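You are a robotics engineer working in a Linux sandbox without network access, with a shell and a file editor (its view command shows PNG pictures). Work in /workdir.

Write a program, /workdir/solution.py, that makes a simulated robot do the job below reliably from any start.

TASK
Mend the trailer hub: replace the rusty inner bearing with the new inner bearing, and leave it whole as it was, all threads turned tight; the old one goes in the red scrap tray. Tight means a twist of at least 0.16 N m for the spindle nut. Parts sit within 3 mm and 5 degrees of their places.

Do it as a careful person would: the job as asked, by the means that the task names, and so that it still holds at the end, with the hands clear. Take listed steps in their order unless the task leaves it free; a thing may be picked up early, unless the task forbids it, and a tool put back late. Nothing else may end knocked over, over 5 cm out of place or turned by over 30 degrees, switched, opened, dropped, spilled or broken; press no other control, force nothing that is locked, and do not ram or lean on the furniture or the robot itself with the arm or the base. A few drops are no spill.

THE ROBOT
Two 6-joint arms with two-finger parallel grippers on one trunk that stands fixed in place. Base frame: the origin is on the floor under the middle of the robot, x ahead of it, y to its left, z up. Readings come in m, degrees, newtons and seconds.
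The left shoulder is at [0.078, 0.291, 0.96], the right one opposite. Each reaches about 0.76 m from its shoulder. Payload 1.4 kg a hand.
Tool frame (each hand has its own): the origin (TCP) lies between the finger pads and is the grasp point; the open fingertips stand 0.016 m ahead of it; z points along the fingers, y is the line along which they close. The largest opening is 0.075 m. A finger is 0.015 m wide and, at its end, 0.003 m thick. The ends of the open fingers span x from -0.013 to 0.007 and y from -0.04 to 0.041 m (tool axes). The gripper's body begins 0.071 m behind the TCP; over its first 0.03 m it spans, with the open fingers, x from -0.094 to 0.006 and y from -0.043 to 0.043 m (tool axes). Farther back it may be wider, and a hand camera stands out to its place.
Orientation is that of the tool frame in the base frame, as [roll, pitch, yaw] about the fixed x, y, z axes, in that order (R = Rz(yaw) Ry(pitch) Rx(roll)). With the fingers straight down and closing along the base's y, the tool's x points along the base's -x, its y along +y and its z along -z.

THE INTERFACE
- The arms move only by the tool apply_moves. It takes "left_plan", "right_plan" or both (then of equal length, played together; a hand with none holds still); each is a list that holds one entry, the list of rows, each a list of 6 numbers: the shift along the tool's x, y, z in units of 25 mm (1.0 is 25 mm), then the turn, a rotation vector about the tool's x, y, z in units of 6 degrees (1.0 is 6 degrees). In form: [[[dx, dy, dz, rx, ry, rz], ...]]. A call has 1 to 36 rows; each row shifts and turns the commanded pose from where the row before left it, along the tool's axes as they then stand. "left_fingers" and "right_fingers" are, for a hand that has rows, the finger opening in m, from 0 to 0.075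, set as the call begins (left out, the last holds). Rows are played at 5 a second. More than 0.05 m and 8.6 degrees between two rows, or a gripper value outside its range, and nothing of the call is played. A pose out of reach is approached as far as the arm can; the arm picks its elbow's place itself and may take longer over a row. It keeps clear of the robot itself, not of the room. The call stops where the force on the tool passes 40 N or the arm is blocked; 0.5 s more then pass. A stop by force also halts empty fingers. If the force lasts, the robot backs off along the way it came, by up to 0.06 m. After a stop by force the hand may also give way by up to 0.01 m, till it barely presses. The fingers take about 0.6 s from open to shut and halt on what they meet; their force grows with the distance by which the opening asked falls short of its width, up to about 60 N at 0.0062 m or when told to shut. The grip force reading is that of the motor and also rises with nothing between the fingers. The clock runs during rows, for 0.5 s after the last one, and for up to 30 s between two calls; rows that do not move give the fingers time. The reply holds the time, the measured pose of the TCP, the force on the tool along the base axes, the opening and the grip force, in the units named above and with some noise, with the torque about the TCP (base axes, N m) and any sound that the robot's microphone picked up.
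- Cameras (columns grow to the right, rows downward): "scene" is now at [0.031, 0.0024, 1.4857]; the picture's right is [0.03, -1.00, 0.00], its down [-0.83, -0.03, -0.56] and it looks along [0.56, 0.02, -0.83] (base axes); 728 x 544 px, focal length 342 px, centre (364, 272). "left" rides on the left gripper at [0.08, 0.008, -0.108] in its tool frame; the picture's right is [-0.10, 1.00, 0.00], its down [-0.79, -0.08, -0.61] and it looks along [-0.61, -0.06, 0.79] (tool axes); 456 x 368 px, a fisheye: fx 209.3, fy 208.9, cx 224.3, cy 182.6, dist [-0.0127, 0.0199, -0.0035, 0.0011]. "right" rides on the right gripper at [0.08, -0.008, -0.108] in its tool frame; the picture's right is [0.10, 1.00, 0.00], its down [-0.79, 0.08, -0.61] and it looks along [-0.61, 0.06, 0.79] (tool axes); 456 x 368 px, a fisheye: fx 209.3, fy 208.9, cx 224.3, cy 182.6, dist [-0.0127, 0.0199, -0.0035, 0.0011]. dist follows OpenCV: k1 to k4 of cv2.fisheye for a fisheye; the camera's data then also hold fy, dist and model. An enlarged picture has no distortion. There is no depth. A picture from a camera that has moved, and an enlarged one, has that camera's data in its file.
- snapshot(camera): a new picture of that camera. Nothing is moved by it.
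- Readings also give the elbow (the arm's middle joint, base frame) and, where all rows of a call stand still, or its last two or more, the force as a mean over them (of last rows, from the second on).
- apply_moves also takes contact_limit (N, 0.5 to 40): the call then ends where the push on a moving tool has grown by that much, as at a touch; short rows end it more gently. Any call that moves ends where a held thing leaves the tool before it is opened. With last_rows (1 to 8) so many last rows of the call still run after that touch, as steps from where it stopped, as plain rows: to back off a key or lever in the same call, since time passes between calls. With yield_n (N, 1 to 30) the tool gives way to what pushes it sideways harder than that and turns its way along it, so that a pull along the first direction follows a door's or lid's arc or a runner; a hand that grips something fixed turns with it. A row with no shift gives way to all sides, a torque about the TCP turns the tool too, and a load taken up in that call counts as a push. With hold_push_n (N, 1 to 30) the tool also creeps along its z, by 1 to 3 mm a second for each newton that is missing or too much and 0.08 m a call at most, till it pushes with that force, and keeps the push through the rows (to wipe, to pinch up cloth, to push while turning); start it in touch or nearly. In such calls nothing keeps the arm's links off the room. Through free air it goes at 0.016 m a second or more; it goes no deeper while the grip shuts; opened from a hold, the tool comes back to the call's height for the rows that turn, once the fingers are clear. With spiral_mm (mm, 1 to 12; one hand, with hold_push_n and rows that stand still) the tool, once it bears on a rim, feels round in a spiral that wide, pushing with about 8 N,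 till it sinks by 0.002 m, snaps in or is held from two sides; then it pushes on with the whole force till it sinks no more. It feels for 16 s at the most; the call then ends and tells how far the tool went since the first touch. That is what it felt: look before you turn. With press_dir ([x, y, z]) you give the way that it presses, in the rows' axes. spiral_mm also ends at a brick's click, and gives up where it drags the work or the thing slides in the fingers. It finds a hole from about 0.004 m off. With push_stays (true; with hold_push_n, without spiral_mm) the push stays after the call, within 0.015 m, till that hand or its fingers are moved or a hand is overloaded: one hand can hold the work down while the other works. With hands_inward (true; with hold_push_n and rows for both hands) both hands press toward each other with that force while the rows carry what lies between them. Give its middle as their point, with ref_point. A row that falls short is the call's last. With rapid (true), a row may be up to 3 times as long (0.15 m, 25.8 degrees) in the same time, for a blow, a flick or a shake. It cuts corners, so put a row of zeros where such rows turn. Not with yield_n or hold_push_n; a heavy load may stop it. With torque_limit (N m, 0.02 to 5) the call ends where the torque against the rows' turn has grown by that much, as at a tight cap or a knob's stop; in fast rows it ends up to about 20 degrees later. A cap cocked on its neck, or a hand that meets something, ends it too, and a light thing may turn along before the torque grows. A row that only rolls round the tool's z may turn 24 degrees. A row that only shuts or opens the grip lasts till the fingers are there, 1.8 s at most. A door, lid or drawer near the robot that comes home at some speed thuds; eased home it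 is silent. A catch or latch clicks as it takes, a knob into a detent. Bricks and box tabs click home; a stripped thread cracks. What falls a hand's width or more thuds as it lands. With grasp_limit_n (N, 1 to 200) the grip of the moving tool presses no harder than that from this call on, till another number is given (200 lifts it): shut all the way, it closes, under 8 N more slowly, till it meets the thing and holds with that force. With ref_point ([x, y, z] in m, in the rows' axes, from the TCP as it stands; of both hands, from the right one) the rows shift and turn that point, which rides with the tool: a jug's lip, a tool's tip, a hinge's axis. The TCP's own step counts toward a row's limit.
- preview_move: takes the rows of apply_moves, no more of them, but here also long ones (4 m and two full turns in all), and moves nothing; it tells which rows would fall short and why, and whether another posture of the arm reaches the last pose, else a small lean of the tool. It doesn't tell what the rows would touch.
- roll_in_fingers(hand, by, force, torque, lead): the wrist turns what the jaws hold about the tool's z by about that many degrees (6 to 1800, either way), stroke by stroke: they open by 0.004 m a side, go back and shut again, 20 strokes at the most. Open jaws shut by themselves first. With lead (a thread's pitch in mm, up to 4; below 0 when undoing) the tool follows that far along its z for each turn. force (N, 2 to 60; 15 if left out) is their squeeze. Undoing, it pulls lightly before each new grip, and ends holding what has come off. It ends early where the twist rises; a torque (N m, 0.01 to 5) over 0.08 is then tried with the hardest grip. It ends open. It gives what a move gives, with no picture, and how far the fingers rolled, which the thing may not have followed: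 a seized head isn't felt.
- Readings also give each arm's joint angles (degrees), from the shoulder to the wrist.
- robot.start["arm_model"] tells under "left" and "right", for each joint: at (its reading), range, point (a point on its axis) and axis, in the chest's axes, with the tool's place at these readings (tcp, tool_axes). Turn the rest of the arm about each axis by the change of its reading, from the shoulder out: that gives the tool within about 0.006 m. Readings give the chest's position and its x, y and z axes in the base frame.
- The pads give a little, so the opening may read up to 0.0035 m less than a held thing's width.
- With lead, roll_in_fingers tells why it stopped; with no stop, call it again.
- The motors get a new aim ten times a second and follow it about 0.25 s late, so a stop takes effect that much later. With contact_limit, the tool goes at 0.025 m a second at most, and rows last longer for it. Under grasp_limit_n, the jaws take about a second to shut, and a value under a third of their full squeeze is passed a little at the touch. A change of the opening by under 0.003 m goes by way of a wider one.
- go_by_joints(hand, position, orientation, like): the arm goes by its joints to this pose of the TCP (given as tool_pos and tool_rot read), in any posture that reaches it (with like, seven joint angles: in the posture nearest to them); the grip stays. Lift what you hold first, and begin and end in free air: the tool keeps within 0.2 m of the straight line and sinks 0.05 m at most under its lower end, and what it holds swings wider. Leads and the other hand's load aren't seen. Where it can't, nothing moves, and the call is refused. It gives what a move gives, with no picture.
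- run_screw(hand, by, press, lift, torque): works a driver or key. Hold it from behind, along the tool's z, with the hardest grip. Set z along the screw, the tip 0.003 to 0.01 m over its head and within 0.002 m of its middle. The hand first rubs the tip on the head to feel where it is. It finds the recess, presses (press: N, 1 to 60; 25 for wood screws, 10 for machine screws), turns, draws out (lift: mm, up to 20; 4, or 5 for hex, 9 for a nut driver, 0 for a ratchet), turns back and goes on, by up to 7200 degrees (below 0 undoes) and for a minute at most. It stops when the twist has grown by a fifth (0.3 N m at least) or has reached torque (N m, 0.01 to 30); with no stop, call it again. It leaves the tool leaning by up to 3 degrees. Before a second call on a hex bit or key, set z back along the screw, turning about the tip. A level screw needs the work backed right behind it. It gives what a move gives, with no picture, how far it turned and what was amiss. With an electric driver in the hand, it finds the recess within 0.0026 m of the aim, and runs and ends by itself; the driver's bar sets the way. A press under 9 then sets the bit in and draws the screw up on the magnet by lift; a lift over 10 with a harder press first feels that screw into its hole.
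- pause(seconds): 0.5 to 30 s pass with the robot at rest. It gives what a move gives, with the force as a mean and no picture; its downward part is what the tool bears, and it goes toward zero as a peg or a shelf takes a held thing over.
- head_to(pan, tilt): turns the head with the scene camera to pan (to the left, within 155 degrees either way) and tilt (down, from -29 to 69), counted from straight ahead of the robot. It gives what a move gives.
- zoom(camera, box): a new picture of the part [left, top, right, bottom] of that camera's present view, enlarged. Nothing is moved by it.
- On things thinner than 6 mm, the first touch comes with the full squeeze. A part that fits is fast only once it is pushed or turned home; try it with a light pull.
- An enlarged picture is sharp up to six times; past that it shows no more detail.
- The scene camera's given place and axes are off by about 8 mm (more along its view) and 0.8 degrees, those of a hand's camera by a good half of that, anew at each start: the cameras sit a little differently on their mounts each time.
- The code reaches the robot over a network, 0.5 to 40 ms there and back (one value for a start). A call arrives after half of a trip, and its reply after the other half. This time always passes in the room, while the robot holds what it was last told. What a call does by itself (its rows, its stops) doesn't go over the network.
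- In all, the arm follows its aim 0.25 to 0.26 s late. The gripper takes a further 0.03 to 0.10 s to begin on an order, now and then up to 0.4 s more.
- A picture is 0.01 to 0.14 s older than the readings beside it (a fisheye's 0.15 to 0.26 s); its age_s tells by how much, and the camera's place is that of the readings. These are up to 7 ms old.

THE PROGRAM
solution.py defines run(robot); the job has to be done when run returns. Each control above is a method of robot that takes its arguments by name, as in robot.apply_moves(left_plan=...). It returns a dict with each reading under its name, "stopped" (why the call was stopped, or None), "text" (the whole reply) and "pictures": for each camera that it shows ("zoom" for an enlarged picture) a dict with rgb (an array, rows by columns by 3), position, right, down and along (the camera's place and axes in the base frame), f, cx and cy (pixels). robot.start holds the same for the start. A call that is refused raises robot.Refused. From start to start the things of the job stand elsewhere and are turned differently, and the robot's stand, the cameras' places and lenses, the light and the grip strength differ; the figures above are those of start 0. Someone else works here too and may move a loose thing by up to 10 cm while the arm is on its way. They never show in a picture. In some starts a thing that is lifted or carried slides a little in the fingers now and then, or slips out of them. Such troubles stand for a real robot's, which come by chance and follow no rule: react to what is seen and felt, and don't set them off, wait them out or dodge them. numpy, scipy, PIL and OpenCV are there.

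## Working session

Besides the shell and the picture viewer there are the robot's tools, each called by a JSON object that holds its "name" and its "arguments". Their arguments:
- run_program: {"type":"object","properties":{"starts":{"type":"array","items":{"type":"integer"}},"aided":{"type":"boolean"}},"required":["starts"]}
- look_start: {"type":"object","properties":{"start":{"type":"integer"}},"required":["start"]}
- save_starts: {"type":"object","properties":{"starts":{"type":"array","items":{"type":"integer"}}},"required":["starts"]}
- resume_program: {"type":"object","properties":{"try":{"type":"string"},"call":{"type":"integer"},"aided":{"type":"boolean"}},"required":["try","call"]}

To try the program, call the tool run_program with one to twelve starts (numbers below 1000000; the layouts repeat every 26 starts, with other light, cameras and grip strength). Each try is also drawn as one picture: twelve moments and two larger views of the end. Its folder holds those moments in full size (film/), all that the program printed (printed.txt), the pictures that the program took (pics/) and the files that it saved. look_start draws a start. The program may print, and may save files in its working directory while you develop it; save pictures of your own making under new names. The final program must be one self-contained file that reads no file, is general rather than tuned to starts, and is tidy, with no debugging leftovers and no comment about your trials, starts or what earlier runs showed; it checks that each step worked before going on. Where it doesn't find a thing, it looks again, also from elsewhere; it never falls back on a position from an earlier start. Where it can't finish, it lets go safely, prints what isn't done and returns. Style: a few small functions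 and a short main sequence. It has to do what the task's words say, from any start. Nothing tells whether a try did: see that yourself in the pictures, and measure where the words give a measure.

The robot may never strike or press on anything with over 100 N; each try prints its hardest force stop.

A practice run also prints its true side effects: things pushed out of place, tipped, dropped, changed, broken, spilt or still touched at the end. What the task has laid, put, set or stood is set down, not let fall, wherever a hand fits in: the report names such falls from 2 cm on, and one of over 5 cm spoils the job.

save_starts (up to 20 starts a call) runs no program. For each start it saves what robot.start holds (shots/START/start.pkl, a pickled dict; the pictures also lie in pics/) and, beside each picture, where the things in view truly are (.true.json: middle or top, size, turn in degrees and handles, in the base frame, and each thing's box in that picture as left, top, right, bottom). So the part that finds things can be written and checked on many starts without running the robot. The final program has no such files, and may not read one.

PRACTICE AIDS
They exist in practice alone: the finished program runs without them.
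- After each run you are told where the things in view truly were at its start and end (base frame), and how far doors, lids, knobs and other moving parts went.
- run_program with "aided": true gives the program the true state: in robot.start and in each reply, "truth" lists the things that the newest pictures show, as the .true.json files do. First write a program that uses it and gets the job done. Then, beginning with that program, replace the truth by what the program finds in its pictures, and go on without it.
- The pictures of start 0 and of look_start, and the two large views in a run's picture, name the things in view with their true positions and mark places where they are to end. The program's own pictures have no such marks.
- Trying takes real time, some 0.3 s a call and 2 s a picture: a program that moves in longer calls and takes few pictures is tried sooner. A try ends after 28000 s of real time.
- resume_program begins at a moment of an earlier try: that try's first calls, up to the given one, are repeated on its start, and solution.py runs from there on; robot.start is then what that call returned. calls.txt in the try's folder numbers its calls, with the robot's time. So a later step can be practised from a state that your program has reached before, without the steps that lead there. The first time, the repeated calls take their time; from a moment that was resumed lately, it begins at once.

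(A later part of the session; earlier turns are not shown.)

```bash
cd /workdir; wc -l src/*.py; cat src/d_arm.py
```

```text
  180 src/a_vision.py
  109 src/b_locate.py
   69 src/c_parts.py
  175 src/d_arm.py
  319 src/e_job.py
  189 src/f_main.py
 1041 total


# ---------------------------------------------------------------- the arm

CORNER = vec(.0065, 0, .016)  # the lowest point of leaning fingers, in the tool frame
AHEAD = .0035  # a held part's axis lies this far beyond that corner
SPINDLE_TOP = .112
STILL = [0.] * 6


class Trouble(Exception):
    """Something that a step cannot put right by itself."""


class Again(Trouble):
    """A part has to be taken anew."""


class Astray(Again):
    """A part is not where it should be."""


class Slipped(Astray):
    """A part has left the fingers."""


def tool_axes(lean):
    """Fingers down, leaning away from the hand camera."""
    return rot(vec(0, -np.radians(lean), 0)) @ np.diag([-1., 1, -1])


def grasp(depth, lean):
    """Pose of a held part in the tool frame."""
    axes = tool_axes(lean)
    return inverse((vec(-AHEAD, 0, -depth) - axes @ CORNER, axes))


def raised(pose, by):
    return pose[0] + UP * by, pose[1]


def at_height(pose, z):
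    return raised(pose, z - pose[0][2])


def camera_pose(data):
    return vec(*data['position']), Rotation.from_matrix(np.array([data['right'], data['down'], data['along']]).T).as_matrix()


def between(a, b, share):
    return a[0] + share * (b[0] - a[0]), a[1] @ rot(share * rotvec(a[1].T @ b[1]))


def rows_between(a, b, step, turn):
    spin = rotvec(a[1].T @ b[1])
    n = int(max(1, np.ceil(np.linalg.norm(b[0] - a[0]) / step), np.ceil(np.degrees(np.linalg.norm(spin)) / turn)))
    return [[*(b[0] - a[0]) @ a[1] @ rot(spin * i / n) / n / .025, *np.degrees(spin) / n / 6] for i in range(n)]


class Arm:
    """One arm. Its goals are poses of what it holds, or is about to hold; its camera corrects its readings."""

    def __init__(self, robot, side):
        self.robot, self.side = robot, side
        self.note(robot.start)
        self.command = self.read
        self.eye = compose(inverse(self.read), camera_pose(robot.start['pictures'][side]))
        self.offset, self.skew = np.zeros(3), LEVEL
        self.hold, self.taken, self.part, self.calibrated = grasp(0, 15), None, None, False

    def note(self, reply):
        self.reply, self.width = reply, reply[self.side + '_width']
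        self.read = (vec(*reply[self.side + '_tool_pos']),
                     Rotation.from_euler('xyz', reply[self.side + '_tool_rot'], degrees=True).as_matrix())

    @property
    def tool(self):
        return self.read[0] + self.offset, self.skew @ self.read[1]

    @property
    def pose(self):
        return compose(self.tool, self.hold)

    def order_for(self, pose):
        """The command that brings the held part to a pose, allowing for how the tool now trails its command."""
        position, axes = compose(pose, inverse(self.hold))
        return position - self.offset + self.command[0] - self.read[0], self.command[1] @ self.read[1].T @ self.skew.T @ axes

    def rows_through(self, orders, step, turn=8):
        return [row for a, b in zip([self.command, *orders], orders) for row in rows_between(a, b, step, turn)]

    def reaches(self, poses):
        rows = self.rows_through([self.order_for(pose) for pose in poses], 1, 180)
        return f'{self.side} hand would fall short' not in self.robot.preview_move(**{self.side + '_plan': [rows]})

    def play(self, rows, fingers=None, **limits):
        """Play rows from the present command; returns why the call was stopped, if it was."""
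        if fingers is not None:
            limits[self.side + '_fingers'] = fingers
        stopped = None
        for first in range(0, len(rows), 36):
            self.note(self.robot.apply_moves(**{self.side + '_plan': [rows[first:first + 36]]}, **limits))
            stopped = self.reply['stopped'] or ('out of reach' if 'out of reach' in self.reply['text'] else None)
            if stopped:
                self.command = self.read
                break
        if self.part and (self.width < self.part.width - .006 or 'left the tool' in (stopped or '')):
            part, self.part = self.part, None
            part.pose = self.pose
            raise Slipped(f'the {part.name} slipped from the fingers')
        if stopped and 'torque_limit' not in limits:
            raise Trouble(f'{self.side} arm: {stopped}')
        return stopped

    def follow(self, orders, step=.03, rest=1, **how):
        rows = self.rows_through(orders, step) + [STILL] * rest
        self.command = orders[-1]
        return self.play(rows, **how)

    def go(self, *poses, **how):
        return self.follow([self.order_for(pose) for pose in poses], **how)

    def correct(self, goal):
        """A small step toward a goal; the joints overshoot such steps."""
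        self.follow([self.order_for(between(self.pose, goal, .6))], rest=0)

    def fingers(self, opening, **how):
        self.play([STILL], fingers=opening, **how)

    def look(self, first=False):
        """Take a picture, and correct the readings by where it shows the camera to be."""
        self.view = View(self.robot.snapshot(camera=self.side)['pictures'][self.side], compose(self.tool, self.eye))
        spread, reaches = ((.02, .1), (40, 20, 10, 5, 2)) if first else ((.003, .012), (12, 5, 2))
        if locate(self.view, np.repeat(spread, 3), reaches) < 40:
            self.view.pose = compose(self.tool, self.eye)
            return False
        position, axes = compose(self.view.pose, inverse(self.eye))
        self.offset, self.skew = position - self.read[0], axes @ self.read[1].T
        return True

    def close_up(self, point, radius):
        """An enlarged picture of what lies within radius of a point."""
        pose = compose(self.tool, self.eye)
        limit = vec(*self.view.colour.shape[1::-1])
        half = np.clip(self.view.data['f'] * radius / np.linalg.norm(point - pose[0]), 38, 150)
        middle = np.clip(self.view.pixels(point, pose), half, limit - half)
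        box = [int(v) for v in (*(middle - half), *(middle + half))]
        return View(self.robot.zoom(camera=self.side, box=box)['pictures']['zoom'], pose)

    def fingertip_ray(self, tip):
        """The line of sight, in the tool frame, to the foremost point of a finger."""
        view = self.close_up(placed(tip, self.tool), .01)
        light = cv2.GaussianBlur(view.data['rgb'].max(2), (0, 0), 1)
        grey = abs(cv2.GaussianBlur(view.colour[..., :2], (0, 0), 2)).max(2) < .35
        labels = cv2.connectedComponents((grey & (light < np.percentile(light, [3, 60]).mean() + 5)).astype(np.uint8))[1]
        finger = np.bincount(labels[-3], labels[-3] > 0).argmax()
        rays = view.rays(np.argwhere(labels == finger)[:, ::-1] + .5) @ self.tool[1]
        points = rays * (tip[0] - self.eye[0][0]) / rays[:, :1]
        front = points[:, 2].max()
        ray = vec(points[0, 0], points[points[:, 2] > front - .0004, 1].mean(), front)
        return ray / np.linalg.norm(ray)

    def calibrate(self):
        """Find how the camera sits on the hand, from the open fingertips seen against bare wood."""
        tips = np.array([CORNER + vec(0, side * (self.width / 2 + .0019), 0) for side in (-1, 1)])
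        rays = np.array([self.fingertip_ray(tip) for tip in tips])

        def misses(change):
            sights = tips - self.eye[0] - change[:3]
            return 2000 * (rays @ rot(change[3:]).T - sights / np.linalg.norm(sights, axis=1)[:, None]).ravel()

        change = adjust(misses, np.zeros(6), np.repeat([.005, .006], 3), 1e4)
        if np.linalg.norm(change[:3]) < .02 and abs(misses(change)).max() < 5:
            self.eye = nudged(self.eye, change)
            self.calibrated = self.look(first=True)
```

```bash
cd /workdir; cat src/e_job.py
```

```text
# ---------------------------------------------------------------- finding a way

SHOULDERS = {'left': vec(.078, .291), 'right': vec(.078, -.291)}
HOMES = {'left': vec(.26, .47, 1.), 'right': vec(.3, -.38, 1.)}
BODY = np.array([[.08, 0, -.108, .03], [-.055, 0, -.115, .045], [-.01, 0, -.115, .045]])  # balls round camera and gripper
MARGIN = .01


def on_spindle(pose):
    return np.linalg.norm(pose[0][:2]) < .012


def upright(pose):
    return pose[0], about_z(heading(pose[1][:, 0]))


def bearing_to(arm, point):
    """The hand's heading in which the arm reaches a point best."""
    return heading(point[:2] - arm.offset[:2] - SHOULDERS[arm.side])


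def facing(part, pose, yaw):
    """The same place of a part, with its x axis as near a heading as its symmetry allows."""
    turn = yaw - heading(pose[1][:, 0])
    if part.symmetry:
        turn -= wrap(turn, part.symmetry)
    return pose[0], pose[1] @ about_z(turn)


def headroom(arm, pose, obstacles, opening, load=None, margin=MARGIN):
    """By how much a pose must be raised for hand and load to pass over the obstacles (x, y, top, radius)."""
    fingers = [[x, side * (opening / 2 + y), z, radius] for side in (-1, 1)
               for x, y, z, radius in ((0, .002, .008, .009), (-.012, .002, -.03, .018))]
    balls = np.vstack([BODY, fingers])
    posts = np.c_[placed(balls[:, :3], compose(pose, inverse(arm.hold))) - balls[:, 3:] * UP, balls[:, 3]]
    if load:
        posts = np.vstack([posts, [*pose[0] - UP * load.height, load.radius]])
    apart = np.linalg.norm(posts[:, None, :2] - obstacles[:, :2], axis=2) - posts[:, 3:] - obstacles[:, 3]
    return max(0, ((obstacles[:, 2] + margin - posts[:, 2:3]) * (apart < margin)).max())


def route(arm, start, goal, obstacles, opening, load=None):
    """Poses that lead from start up, over the obstacles and down again to just above the goal."""
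    steps = int(np.ceil(np.linalg.norm((goal[0] - start[0])[:2]) / .03 + 1e-6))
    poses = [between(start, goal, i / steps) for i in range(steps + 1)]
    if load:
        poses = [at_height(pose, min(start[0][2], goal[0][2])) for pose in poses]
    need = vec(*(pose[0][2] + headroom(arm, pose, obstacles, opening, load) for pose in poses))
    need[0], need[-1] = max(need[0], start[0][2]), max(need[-1], goal[0][2])
    need = np.max([need, np.r_[need[1:], 0], np.r_[0, need[:-1]]], 0)
    heights = np.minimum(np.maximum.accumulate(need), np.maximum.accumulate(need[::-1])[::-1])
    return [at_height(pose, z) for pose, z in zip(poses, heights)] + [raised(goal, headroom(arm, goal, obstacles, opening, load))]


def travel(bench, arm, goal, opening=None):
    """Bring the hand to just above a goal."""
    poses = route(arm, arm.pose, goal, bench.obstacles(arm.part), max(arm.width, opening or 0), arm.part)
    arm.go(*poses, step=.045, fingers=opening)


def free_heading(bench, arm, part, pose):
    """A pose of the part, turned so that the hand has room to hold it there."""
    options = [facing(part, pose, bearing_to(arm, pose[0]) + turn) for turn in (0, 20, -20, 40, -40, 60, -60, 80, -80)]
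    if on_spindle(pose):
        return options[0]
    return min(options, key=lambda option: headroom(arm, option, bench.obstacles(part)[2:], part.opening, margin=.002))


def choose_grasp(bench, arm, part, goal):
    """Lean the fingers as little as lets the arm take the part and bring it to the goal; returns the goal as held."""
    for lean in range(14, 33, 3):
        arm.hold = grasp(part.depth, lean)
        pick, place = (free_heading(bench, arm, part, pose) for pose in (part.pose, goal))
        there = route(arm, arm.pose, pick, bench.obstacles(), part.opening)
        back = route(arm, pick, place, bench.obstacles(part), part.width, part)
        if arm.reaches([*there[1:], pick]) and arm.reaches([*back, place]):
            arm.hold, part.pose = grasp(part.depth, lean + 3), pick
            return place
    return None


# ---------------------------------------------------------------- taking and putting

def sight(arm, part, reach, spin=False):
    """Look for a part near where it was last seen, and note its pose."""
    arm.look()
    view = arm.close_up(part.pose[0], 1.15 * part.radius + reach)
    pose, score = seek(view, part, part.pose, vec(reach, reach, .002), spin=spin)
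    if score > .35:
        part.pose = pose
    return score > .35


def feel(arm):
    """See how the held part lies in the fingers; False if it has tipped too far to be set right by the hand."""
    arm.look()
    view = arm.close_up(arm.pose[0], 1.15 * arm.part.radius + .008)
    pose, score = seek(view, arm.part, arm.pose, vec(.008, 0, .008), lean=20)
    position, axes = compose(inverse(arm.tool), pose) if score > .4 else arm.hold
    straight = angle(axes[:, 2], arm.taken[:, 2]) < 8
    arm.hold = position, axes if straight else arm.taken
    return straight


def near(arm, goal, tolerance):
    return (abs((goal[0] - arm.pose[0]) @ goal[1]) < tolerance).all() and angle(goal[1][:, 2], arm.pose[1][:, 2]) < 1.5


def take(bench, arm, part):
    def see(reach, spin=False):
        if not sight(arm, part, reach, spin):
            raise Astray(f'the {part.name} is not where it was')

    travel(bench, arm, part.pose, part.opening)
    see(.015, spin=part.symmetry == 60)
    for _ in range(3):
        arm.go(raised(upright(part.pose), min(part.depth + .002, .012)))
        see(.004)
        arm.go(upright(part.pose), step=.01)
        for _ in range(4):
            see(.003)
            if near(arm, upright(part.pose), vec(.002, .0025, .001)):
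                break
            arm.correct(upright(part.pose))
        arm.fingers(part.width - .008, grasp_limit_n=55)
        if -.002 < arm.width - part.width < .001:
            arm.part, arm.taken, part.missed = part, arm.hold[1], []
            return
        arm.fingers(part.opening)
    raise Astray(f'no grip on the {part.name}')


def lift(arm):
    """Raise the held part, if it is on the spindle till it is clear of it."""
    part, pose = arm.part, upright(arm.pose)
    if on_spindle(pose):
        pose = UP * pose[0][2], pose[1]
    arm.go(raised(pose, .012), step=.004)
    if on_spindle(pose):
        arm.go(at_height(pose, SPINDLE_TOP + MARGIN + part.height), step=.02)
    feel(arm)


def settle(arm, goal, tolerance):
    """Line the held part up with a goal; returns whether it lies straight in the fingers."""
    for _ in range(5):
        straight = feel(arm)
        if near(arm, goal, vec(tolerance, tolerance, .005)):
            break
        arm.correct(goal)
    return straight


def lower(arm, goal, slack):
    """Go straight down till the held part is at the goal or bears on something; returns whether it is within slack of it."""
    order, start, way = arm.command, arm.read[0][2], arm.pose[0][2] - goal[0][2]
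    snaps, snapped = arm.part.snaps and on_spindle(goal), False
    depth, sunk, push = 0, 0, .003
    while depth < way + push and depth - sunk < push + .003 and not snapped:
        depth = min(depth + .006, way + push)
        arm.follow([raised(order, -depth)], rest=0)
        sunk, snapped = start - arm.read[0][2], 'snap' in str(arm.reply.get('heard'))
        if snaps and way - sunk < .004:
            push = .016
    feel(arm)
    there = snapped if snaps else arm.pose[0][2] < goal[0][2] + slack
    arm.follow([raised(order, (-.001 if there else .008) - sunk)], step=.005, rest=0)
    return there


def release(arm):
    part, arm.part = arm.part, None
    part.pose = upright(arm.pose)
    arm.fingers(part.opening)
    if not sight(arm, part, .005):
        raise Astray(f'the {part.name} did not stay where it was put')


def put_down(bench, arm, goal):
    """Bring the held part to the goal and let go; False, still holding it, if it does not go there."""
    exact = on_spindle(goal)
    lift(arm)
    travel(bench, arm, goal)
    for _ in range(3 if exact else 1):
        if not settle(arm, at_height(goal, arm.pose[0][2]), .0007 if exact else .005) and exact:
            break
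        if lower(arm, goal, .0025 if exact else .009):
            release(arm)
            return True
    if not exact:
        bench.unknown.append([*goal[0][:2], arm.pose[0][2] - arm.part.height, arm.part.radius])
    return False


def set_aside(bench, arm):
    for _ in range(3):
        spot = bench.free_spot(arm.part, arm.pose[0][:2] - vec(.1, 0))
        if put_down(bench, arm, free_heading(bench, arm, arm.part, (spot, LEVEL))):
            return
    raise Trouble(f'there is no room for the {arm.part.name}')


def carry(bench, side, part, goal):
    """Take a part and put it down so that its top face is at the goal; False if this arm cannot reach both."""
    arm = bench.use(side)
    goal = choose_grasp(bench, arm, part, (goal, LEVEL))
    if goal:
        take(bench, arm, part)
        if not put_down(bench, arm, goal):
            set_aside(bench, arm)
            raise Again(f'the {part.name} did not go to its place')
    return bool(goal)


# ---------------------------------------------------------------- the nut

NUT_TIGHT = .104  # height of its top face


class Wrench:
    """The hand swinging round the spindle. How it misses its orders changes with its heading, and is measured first."""

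    def __init__(self, bench, nut, way):
        arm = self.arm = bench.use('left')
        yaws = bearing_to(arm, nut.pose[0]) + way * np.linspace(-60, 60, 5)
        poses = [(UP * (SPINDLE_TOP + nut.depth + .003), about_z(yaw)) for yaw in yaws]
        for lean in range(22, 35, 3):
            arm.hold = grasp(nut.depth, lean)
            if arm.reaches(poses):
                break
        arm.hold, misses = grasp(nut.depth, lean + 3), []
        travel(bench, arm, poses[0], nut.opening)
        arm.look()
        for pose in poses:
            arm.go(pose)
            arm.look()
            misses.append([*arm.tool[0] - arm.command[0], *rotvec(arm.tool[1] @ arm.command[1].T)])
        self.miss, self.begin, self.end, self.yaw = np.polyfit(yaws, misses, 2), yaws[0], yaws[-1], yaws[-1]
        self.nut = nut
        if not self.see_nut(yaws[2]):
            raise Trouble('the spindle nut is not on the spindle')
        first = self.begin + way * (way * (heading(nut.pose[1][:, 0]) - self.begin) % 60)
        self.swing(first, .02)
        self.swing(first)
        self.trail = arm.command[0] - arm.read[0]

    def order(self, yaw, rise):
        position, axes = compose((UP * (NUT_TIGHT + rise), about_z(yaw)), inverse(self.arm.hold))
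        miss = np.polyval(self.miss, yaw)
        return position - miss[:3], rot(-miss[3:]) @ axes

    def swing(self, to, rise=0, **how):
        yaws = np.linspace(self.yaw, to, int(abs(to - self.yaw) / 7.6) + 2)[1:]
        stopped = self.arm.follow([self.order(yaw, rise) for yaw in yaws], step=.01, **how)
        self.yaw = to
        if stopped:
            self.yaw = min(yaws, key=lambda yaw: np.linalg.norm(rotvec(self.order(yaw, rise)[1].T @ self.arm.read[1])))
            self.arm.command = self.order(self.yaw, rise)[0], self.arm.read[1]
        return stopped

    def see_nut(self, yaw):
        self.swing(self.yaw, .022)
        self.swing(yaw, .022)
        self.nut.pose = self.nut.pose[0], about_z(yaw)
        return sight(self.arm, self.nut, .004, spin=True)

    def grip(self):
        self.arm.fingers(.022, grasp_limit_n=25)
        if not .028 < self.arm.width < .036:
            raise Trouble('no grip on the spindle nut')

    def let_go(self):
        self.arm.fingers(self.nut.opening)

    def go_back(self):
        self.let_go()
        self.swing(self.begin)
        position, axes = self.arm.command
        self.arm.command = (position + self.arm.read[0] + self.trail) / 2, axes


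def unscrew(bench, nut):
    """Turn the nut up its thread till it follows a light pull, and leave it lying there."""
    nut.pose = UP * NUT_TIGHT, LEVEL
    wrench = Wrench(bench, nut, 1)
    for stroke in range(20):
        wrench.grip()
        wrench.swing(wrench.end, .002)
        if stroke >= 11:
            height = wrench.arm.pose[0][2]
            wrench.swing(wrench.end, .009)
            free = wrench.arm.pose[0][2] - height > .004
            wrench.swing(wrench.end)
            if free:
                wrench.let_go()
                nut.pose = UP * nut.seat, about_z(wrench.end)
                return
        wrench.go_back()
    raise Trouble('the spindle nut does not come off')


def tighten(bench, nut):
    """Screw the nut down till it twice stops the hand at the same place, with about double the twist asked for."""
    wrench = Wrench(bench, nut, -1)
    for _ in range(24):
        wrench.grip()
        stops = [np.inf]
        while wrench.swing(wrench.end, -.003, torque_limit=.3):
            stops.append(wrench.yaw)
            if stops[-2] - stops[-1] < 12:
                wrench.let_go()
                nut.pose = UP * NUT_TIGHT, LEVEL
                if not wrench.see_nut(wrench.end + 60) or nut.pose[0][2] > NUT_TIGHT + .003:
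                    raise Trouble('the spindle nut jams before it is down')
                return
        wrench.go_back()
    raise Trouble('the spindle nut does not get tight')
```

```bash
cd /workdir; cat src/f_main.py; cat src/c_parts.py
```

```text
# ---------------------------------------------------------------- the whole bench

PARKING = dict(cap=vec(-.035, .275), lock=vec(-.13, .255), nut=vec(-.13, .18), washer=vec(-.135, .03), outer=vec(-.13, .105), hub=vec(0, .16))
BETWEEN_ARMS = vec(-.13, -.08)
HEAD_TURNS = ((10, 58), (-8, 52), (28, 62))


class Bench:
    """The board with all that is on it, as last seen, and the arms that work at it."""

    def __init__(self, robot):
        self.robot, self.parts, self.tray, self.unknown = robot, make_parts(), None, []
        self.arms, self.busy = {side: Arm(robot, side) for side in HOMES}, None

    def begin(self):
        for arm in self.arms.values():
            arm.go(at_height(arm.pose, max(.9, arm.pose[0][2])), (HOMES[arm.side], LEVEL), step=.045, fingers=.075)
        self.find_tray()
        for arm in self.arms.values():
            arm.offset = -self.origin
        self.find(self.parts['new'])

    def overviews(self):
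        """Pictures of the board from the head, turned one way after another."""
        self.clear()
        for pan, tilt in HEAD_TURNS:
            self.robot.head_to(pan=pan, tilt=tilt)
            data = self.robot.snapshot(camera='scene')['pictures']['scene']
            given = camera_pose(data)
            view = View(data, given)
            view.pose = given[0] - find_board(view), given[1]
            if locate(view, np.repeat([.015, .02], 3), (8, 4, 2)) >= 100:
                self.origin = compose(given, inverse(view.pose))[0]
                yield view

    def enlarged(self, view, point):
        limit = vec(*view.colour.shape[1::-1])
        middle = np.clip(view.pixels(point), limit / 8, limit * 7 / 8)
        box = [int(v) for v in (*(middle - limit / 8), *(middle + limit / 8))]
        return View(self.robot.zoom(camera='scene', box=box)['pictures']['zoom'], view.pose)

    def find_tray(self):
        for view in self.overviews():
            tray = find_tray(view)
            if tray is not None:
                self.tray = tray
                return tray
        raise Trouble('the board or the scrap tray is not to be seen')

    def find(self, part):
        """Look all over the board for a part, except where the hand has missed it."""
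        places = self.resting_places(part)
        for missed in part.missed:
            places = places[np.linalg.norm(places - missed, axis=1) > .008]
        for view in self.overviews():
            pose, score = max((search(self.enlarged(view, vec(-.03, y, 0)), part, places) for y in (-.27, 0, .27)), key=lambda pair: pair[1])
            if score > .4:
                part.pose = upright(pose)
                return
        raise Trouble(f'the {part.name} is not to be found')

    def obstacles(self, without=None):
        """Upright cylinders (x, y, top, radius): what may lie on the board, the plate, spindle, tray and parts."""
        parts = [np.c_[placed(part.posts[:, :3], part.pose), part.posts[:, 3]] for part in self.parts.values() if part is not without]
        return np.vstack([[0, 0, .012, 9], [0, 0, PLATE_TOP, .106], [0, 0, SPINDLE_TOP, .0125], [*self.tray[:2], TRAY_RIM, .082], *parts, *self.unknown])

    def resting_places(self, part):
        """Where the top face of a part can be if it stands upright somewhere."""
        spots = grid(np.arange(-.26, .2, .003), np.arange(-.48, .48, .003))
        floor = np.where((abs(spots - BOARD_MIDDLE) < BOARD_HALF).all(1), 0, TABLE)
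        floor[(abs(spots) < PLATE_HALF).all(1)] = PLATE_TOP
        floor[np.linalg.norm(spots - self.tray[:2], axis=1) < .055] = TRAY_FLOOR
        free = np.linalg.norm(spots, axis=1) > part.radius + .012
        for other in self.parts.values():
            if other is not part:
                apart = np.linalg.norm(spots - other.pose[0][:2], axis=1)
                free &= apart > other.width / 2 + part.width / 2 - .003
                if other.name == 'hub':
                    floor[apart < other.radius] = other.pose[0][2] - .019
        return np.vstack([np.c_[spots, floor + part.height][free], UP * part.seat])

    def free_spot(self, part, wish):
        """Where the top face of a part will be on the free piece of board that is nearest to a wish."""
        spots = wish + grid(span(.2, .005), span(.3, .005))
        free = (abs(spots - BOARD_MIDDLE) < BOARD_HALF - part.radius).all(1) & (spots[:, 1] + part.radius < .305)
        free &= (abs(spots) > PLATE_HALF + part.radius + .015).any(1)
        for *middle, _, radius in self.obstacles(part)[2:]:
            free &= np.linalg.norm(spots - middle, axis=1) > radius + part.radius + .025
        return vec(*spots[free][np.linalg.norm(spots[free] - wish, axis=1).argmin()], part.height)

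    def clear(self):
        """Take the working arm out of the way."""
        if self.busy:
            arm, self.busy = self.busy, None
            arm.hold = grasp(0, 15)
            travel(self, arm, (HOMES[arm.side] + arm.offset, LEVEL), .075)

    def use(self, side):
        """An arm that is ready for work, with the other one out of the way."""
        arm = self.arms[side]
        if self.busy is not arm:
            self.clear()
        self.busy = arm
        for x, y in ((-.06, .24), (-.1, .2), (-.15, .14), (0, .28)):
            if not arm.calibrated:
                arm.hold, spot = grasp(0, 10), vec(x, y if side == 'left' else -y, .1)
                arm.go((spot + UP * .05, LEVEL), step=.045, fingers=.075)
                if arm.look(first=True):
                    arm.go((spot, LEVEL))
                    arm.look()
                    arm.calibrate()
        if not arm.calibrated:
            raise Trouble(f'the {side} hand camera does not find the board and the fingers')
        return arm


def search(view, part, places):
    """The pose, near one of many places, in which the picture shows a part best."""
    pixels = view.pixels(places)
    places = places[((pixels > 0) & (pixels < view.colour.shape[1::-1])).all(1)]
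    scores = np.concatenate([view.match(some[:, None, None] + part.rings[::3], 2) for some in np.array_split(places, 20)])
    found = []
    for _ in range(4):
        best = places[scores.argmax()]
        scores[np.linalg.norm(places - best, axis=1) < .01] = -1
        found.append(seek(view, part, (best, LEVEL), vec(.003, .003, 0), spin=True))
    return max(found, key=lambda pair: pair[1])


def recover(bench, part, slipped):
    """Find a part that has gone astray; one that slipped over the spindle is first looked for on its seat."""
    lost_at, part.pose = part.pose[0], (UP * part.seat, LEVEL)
    bench.busy.fingers(part.opening)
    if not slipped:
        part.missed.append(lost_at)
    if not slipped or np.linalg.norm(lost_at[:2]) > .03:
        bench.find(part)


def bring(bench, part, place):
    """Get a part to the place that a function names, however often it has to be found again or passed on."""
    for _ in range(8):
        goal = place()
        try:
            if any(carry(bench, side, part, goal) for side in HOMES):
                return
            if not any(carry(bench, side, part, bench.free_spot(part, BETWEEN_ARMS)) for side in HOMES):
                raise Trouble(f'the {part.name} is out of reach')
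        except Again as trouble:
            print(trouble)
            if isinstance(trouble, Astray):
                recover(bench, part, isinstance(trouble, Slipped))
    raise Trouble(f'the {part.name} keeps going astray')


def mend(bench):
    parts = bench.parts
    bench.begin()
    for name in PARKING:
        if name == 'nut':
            unscrew(bench, parts[name])
        bring(bench, parts[name], lambda: bench.free_spot(parts[name], PARKING[name]))
    bring(bench, parts['old'], lambda: bench.find_tray() + UP * parts['old'].height)
    for name in ('new', *reversed(PARKING)):
        bring(bench, parts[name], lambda: UP * parts[name].seat)
        if name == 'nut':
            tighten(bench, parts[name])
    bench.clear()


def give_up(bench):
    """Set down what is held and take the hands away."""
    for step in (lambda: set_aside(bench, bench.busy), lambda: bench.busy.fingers(.075), bench.clear):
        try:
            if bench.busy and (bench.busy.part or step == bench.clear):
                step()
        except Trouble as trouble:
            print(trouble)


def run(robot):
    bench = Bench(robot)
    try:
        mend(bench)
    except Trouble as trouble:
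        print('Not finished:', trouble)
        give_up(bench)


# ---------------------------------------------------------------- the parts

class Part:
    """A part, described from the middle of its top face; pose is where that was last seen."""

    def __init__(self, name, width, height, seat, depth, rings, marks=(), symmetry=0, posts=(), snaps=False):
        self.name, self.width, self.height, self.snaps = name, width, height, snaps
        self.seat = seat  # height of the top face when the part is set on the spindle
        self.depth = depth  # of the fingertips below the top face when it is held
        self.rings, self.edges, self.symmetry = np.vstack(rings), np.vstack([*rings, *marks]), symmetry
        self.posts = np.array([[0, 0, 0, width / 2], *posts])  # upright cylinders (x, y, top, radius) that it fills
        self.radius = self.posts[:, 3].max()
        self.opening = min(.075, width + .018)
        self.pose, self.missed = (UP * seat, LEVEL), []


def turned(edges, degrees):
    return [edges @ about_z(a).T for a in degrees]


def near_arc(radius, z):
    edges = ring(radius, z)
    return edges[edges[:, 0, 0] < -.57 * radius]


def make_parts():
    cone = [ring(.0195, 0), ring(.0145, 0), near_arc(.0222, -.0125)]
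    corners = turned(line(vec(.0173, 0, -.002), vec(.0173, 0, -.011), 5), (120, 180, 240))
    feet = turned(line(vec(-.006, .015, -.013), vec(.006, .015, -.013), 5), (60, 120))
    studs = .036 * grid([-1, 1], [-1, 1])
    return dict(
        cap=Part('dust cap', .055, .053, .12, .022, [ring(.02585, 0, n=90)], snaps=True),
        lock=Part('nut lock', .027, .012, .116, .0095, [ring(.0131, 0), near_arc(.01346, -.012)], snaps=True),
        nut=Part('spindle nut', .03, .013, .11, .0095, [ring(.0099, 0), ring(.01525, 0)], corners + feet, 60, [[0, 0, 0, .0175]]),
        washer=Part('washer', .038, .004, .09, .003, [ring(.019, -.0006), ring(.0101, -.0006)]),
        outer=Part('outer bearing', .041, .019, .086, .0075, [ring(.0197, 0), ring(.0125, 0)]),
        hub=Part('hub', .055, .053, .076, .016, [ring(.0215, 0), ring(.066, -.019)], [ring(.0045, .013, at, 12) for at in studs], 90,
                 [[0, 0, -.019, .066], *([*at, .013, .005] for at in studs)]),
        old=Part('rusty bearing', .045, .018, .05, .0175, cone),
        new=Part('new bearing', .045, .018, .05, .0175, cone))


def best_change(view, edges, pose, changes, blur, doubt=0):
    """Of many changes of a pose, the one that the picture bears out best."""
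    scores = []
    for some in np.array_split(changes, len(changes) // 2000 + 1):
        turns = rot(some[:, 3:]) @ pose[1]
        scores.append(view.match((pose[0] + some[:, :3])[:, None, None] + np.einsum('kij,nej->knei', turns, edges), blur))
    far = ((changes / (abs(changes).max(0) + 1e-9)) ** 2).sum(1)
    return nudged(pose, changes[(np.concatenate(scores) * (1 - doubt * far)).argmax()])


def seek(view, part, pose, reach, lean=0, spin=False):
    """Search round a pose for the part, by reach along each axis and lean degrees about its y; returns pose and match."""
    pixel = view.pixel_size(pose[0])
    step = max(.001, 2 * pixel)
    for fineness in (1, 3):
        changes = grid(*(span(r, step / fineness) for r in reach), [0], span(np.radians(lean), np.radians(4 / fineness)), [0])
        changes = np.c_[changes[:, :3] @ pose[1].T, changes[:, 3:] @ pose[1].T]
        edges = part.rings if spin else part.edges
        pose = best_change(view, edges[::3 - fineness // 2], pose, changes, max(1, round(.7 * step / fineness / pixel)), .15 * (lean > 4))
        reach, lean = vec(step, step, step), min(lean, 4)
    if spin and part.symmetry:
        turns = np.radians(span(part.symmetry / 2, 1.5))[:, None] * pose[1][:, 2]
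        pose = best_change(view, part.edges, pose, np.c_[0 * turns, turns], 2)
    pose = fit(view, part.edges, pose, vec(.005, .005, .003, .03, .03, .05 if part.symmetry else 1e-4))
    return pose, view.match(placed(part.edges, pose))
```

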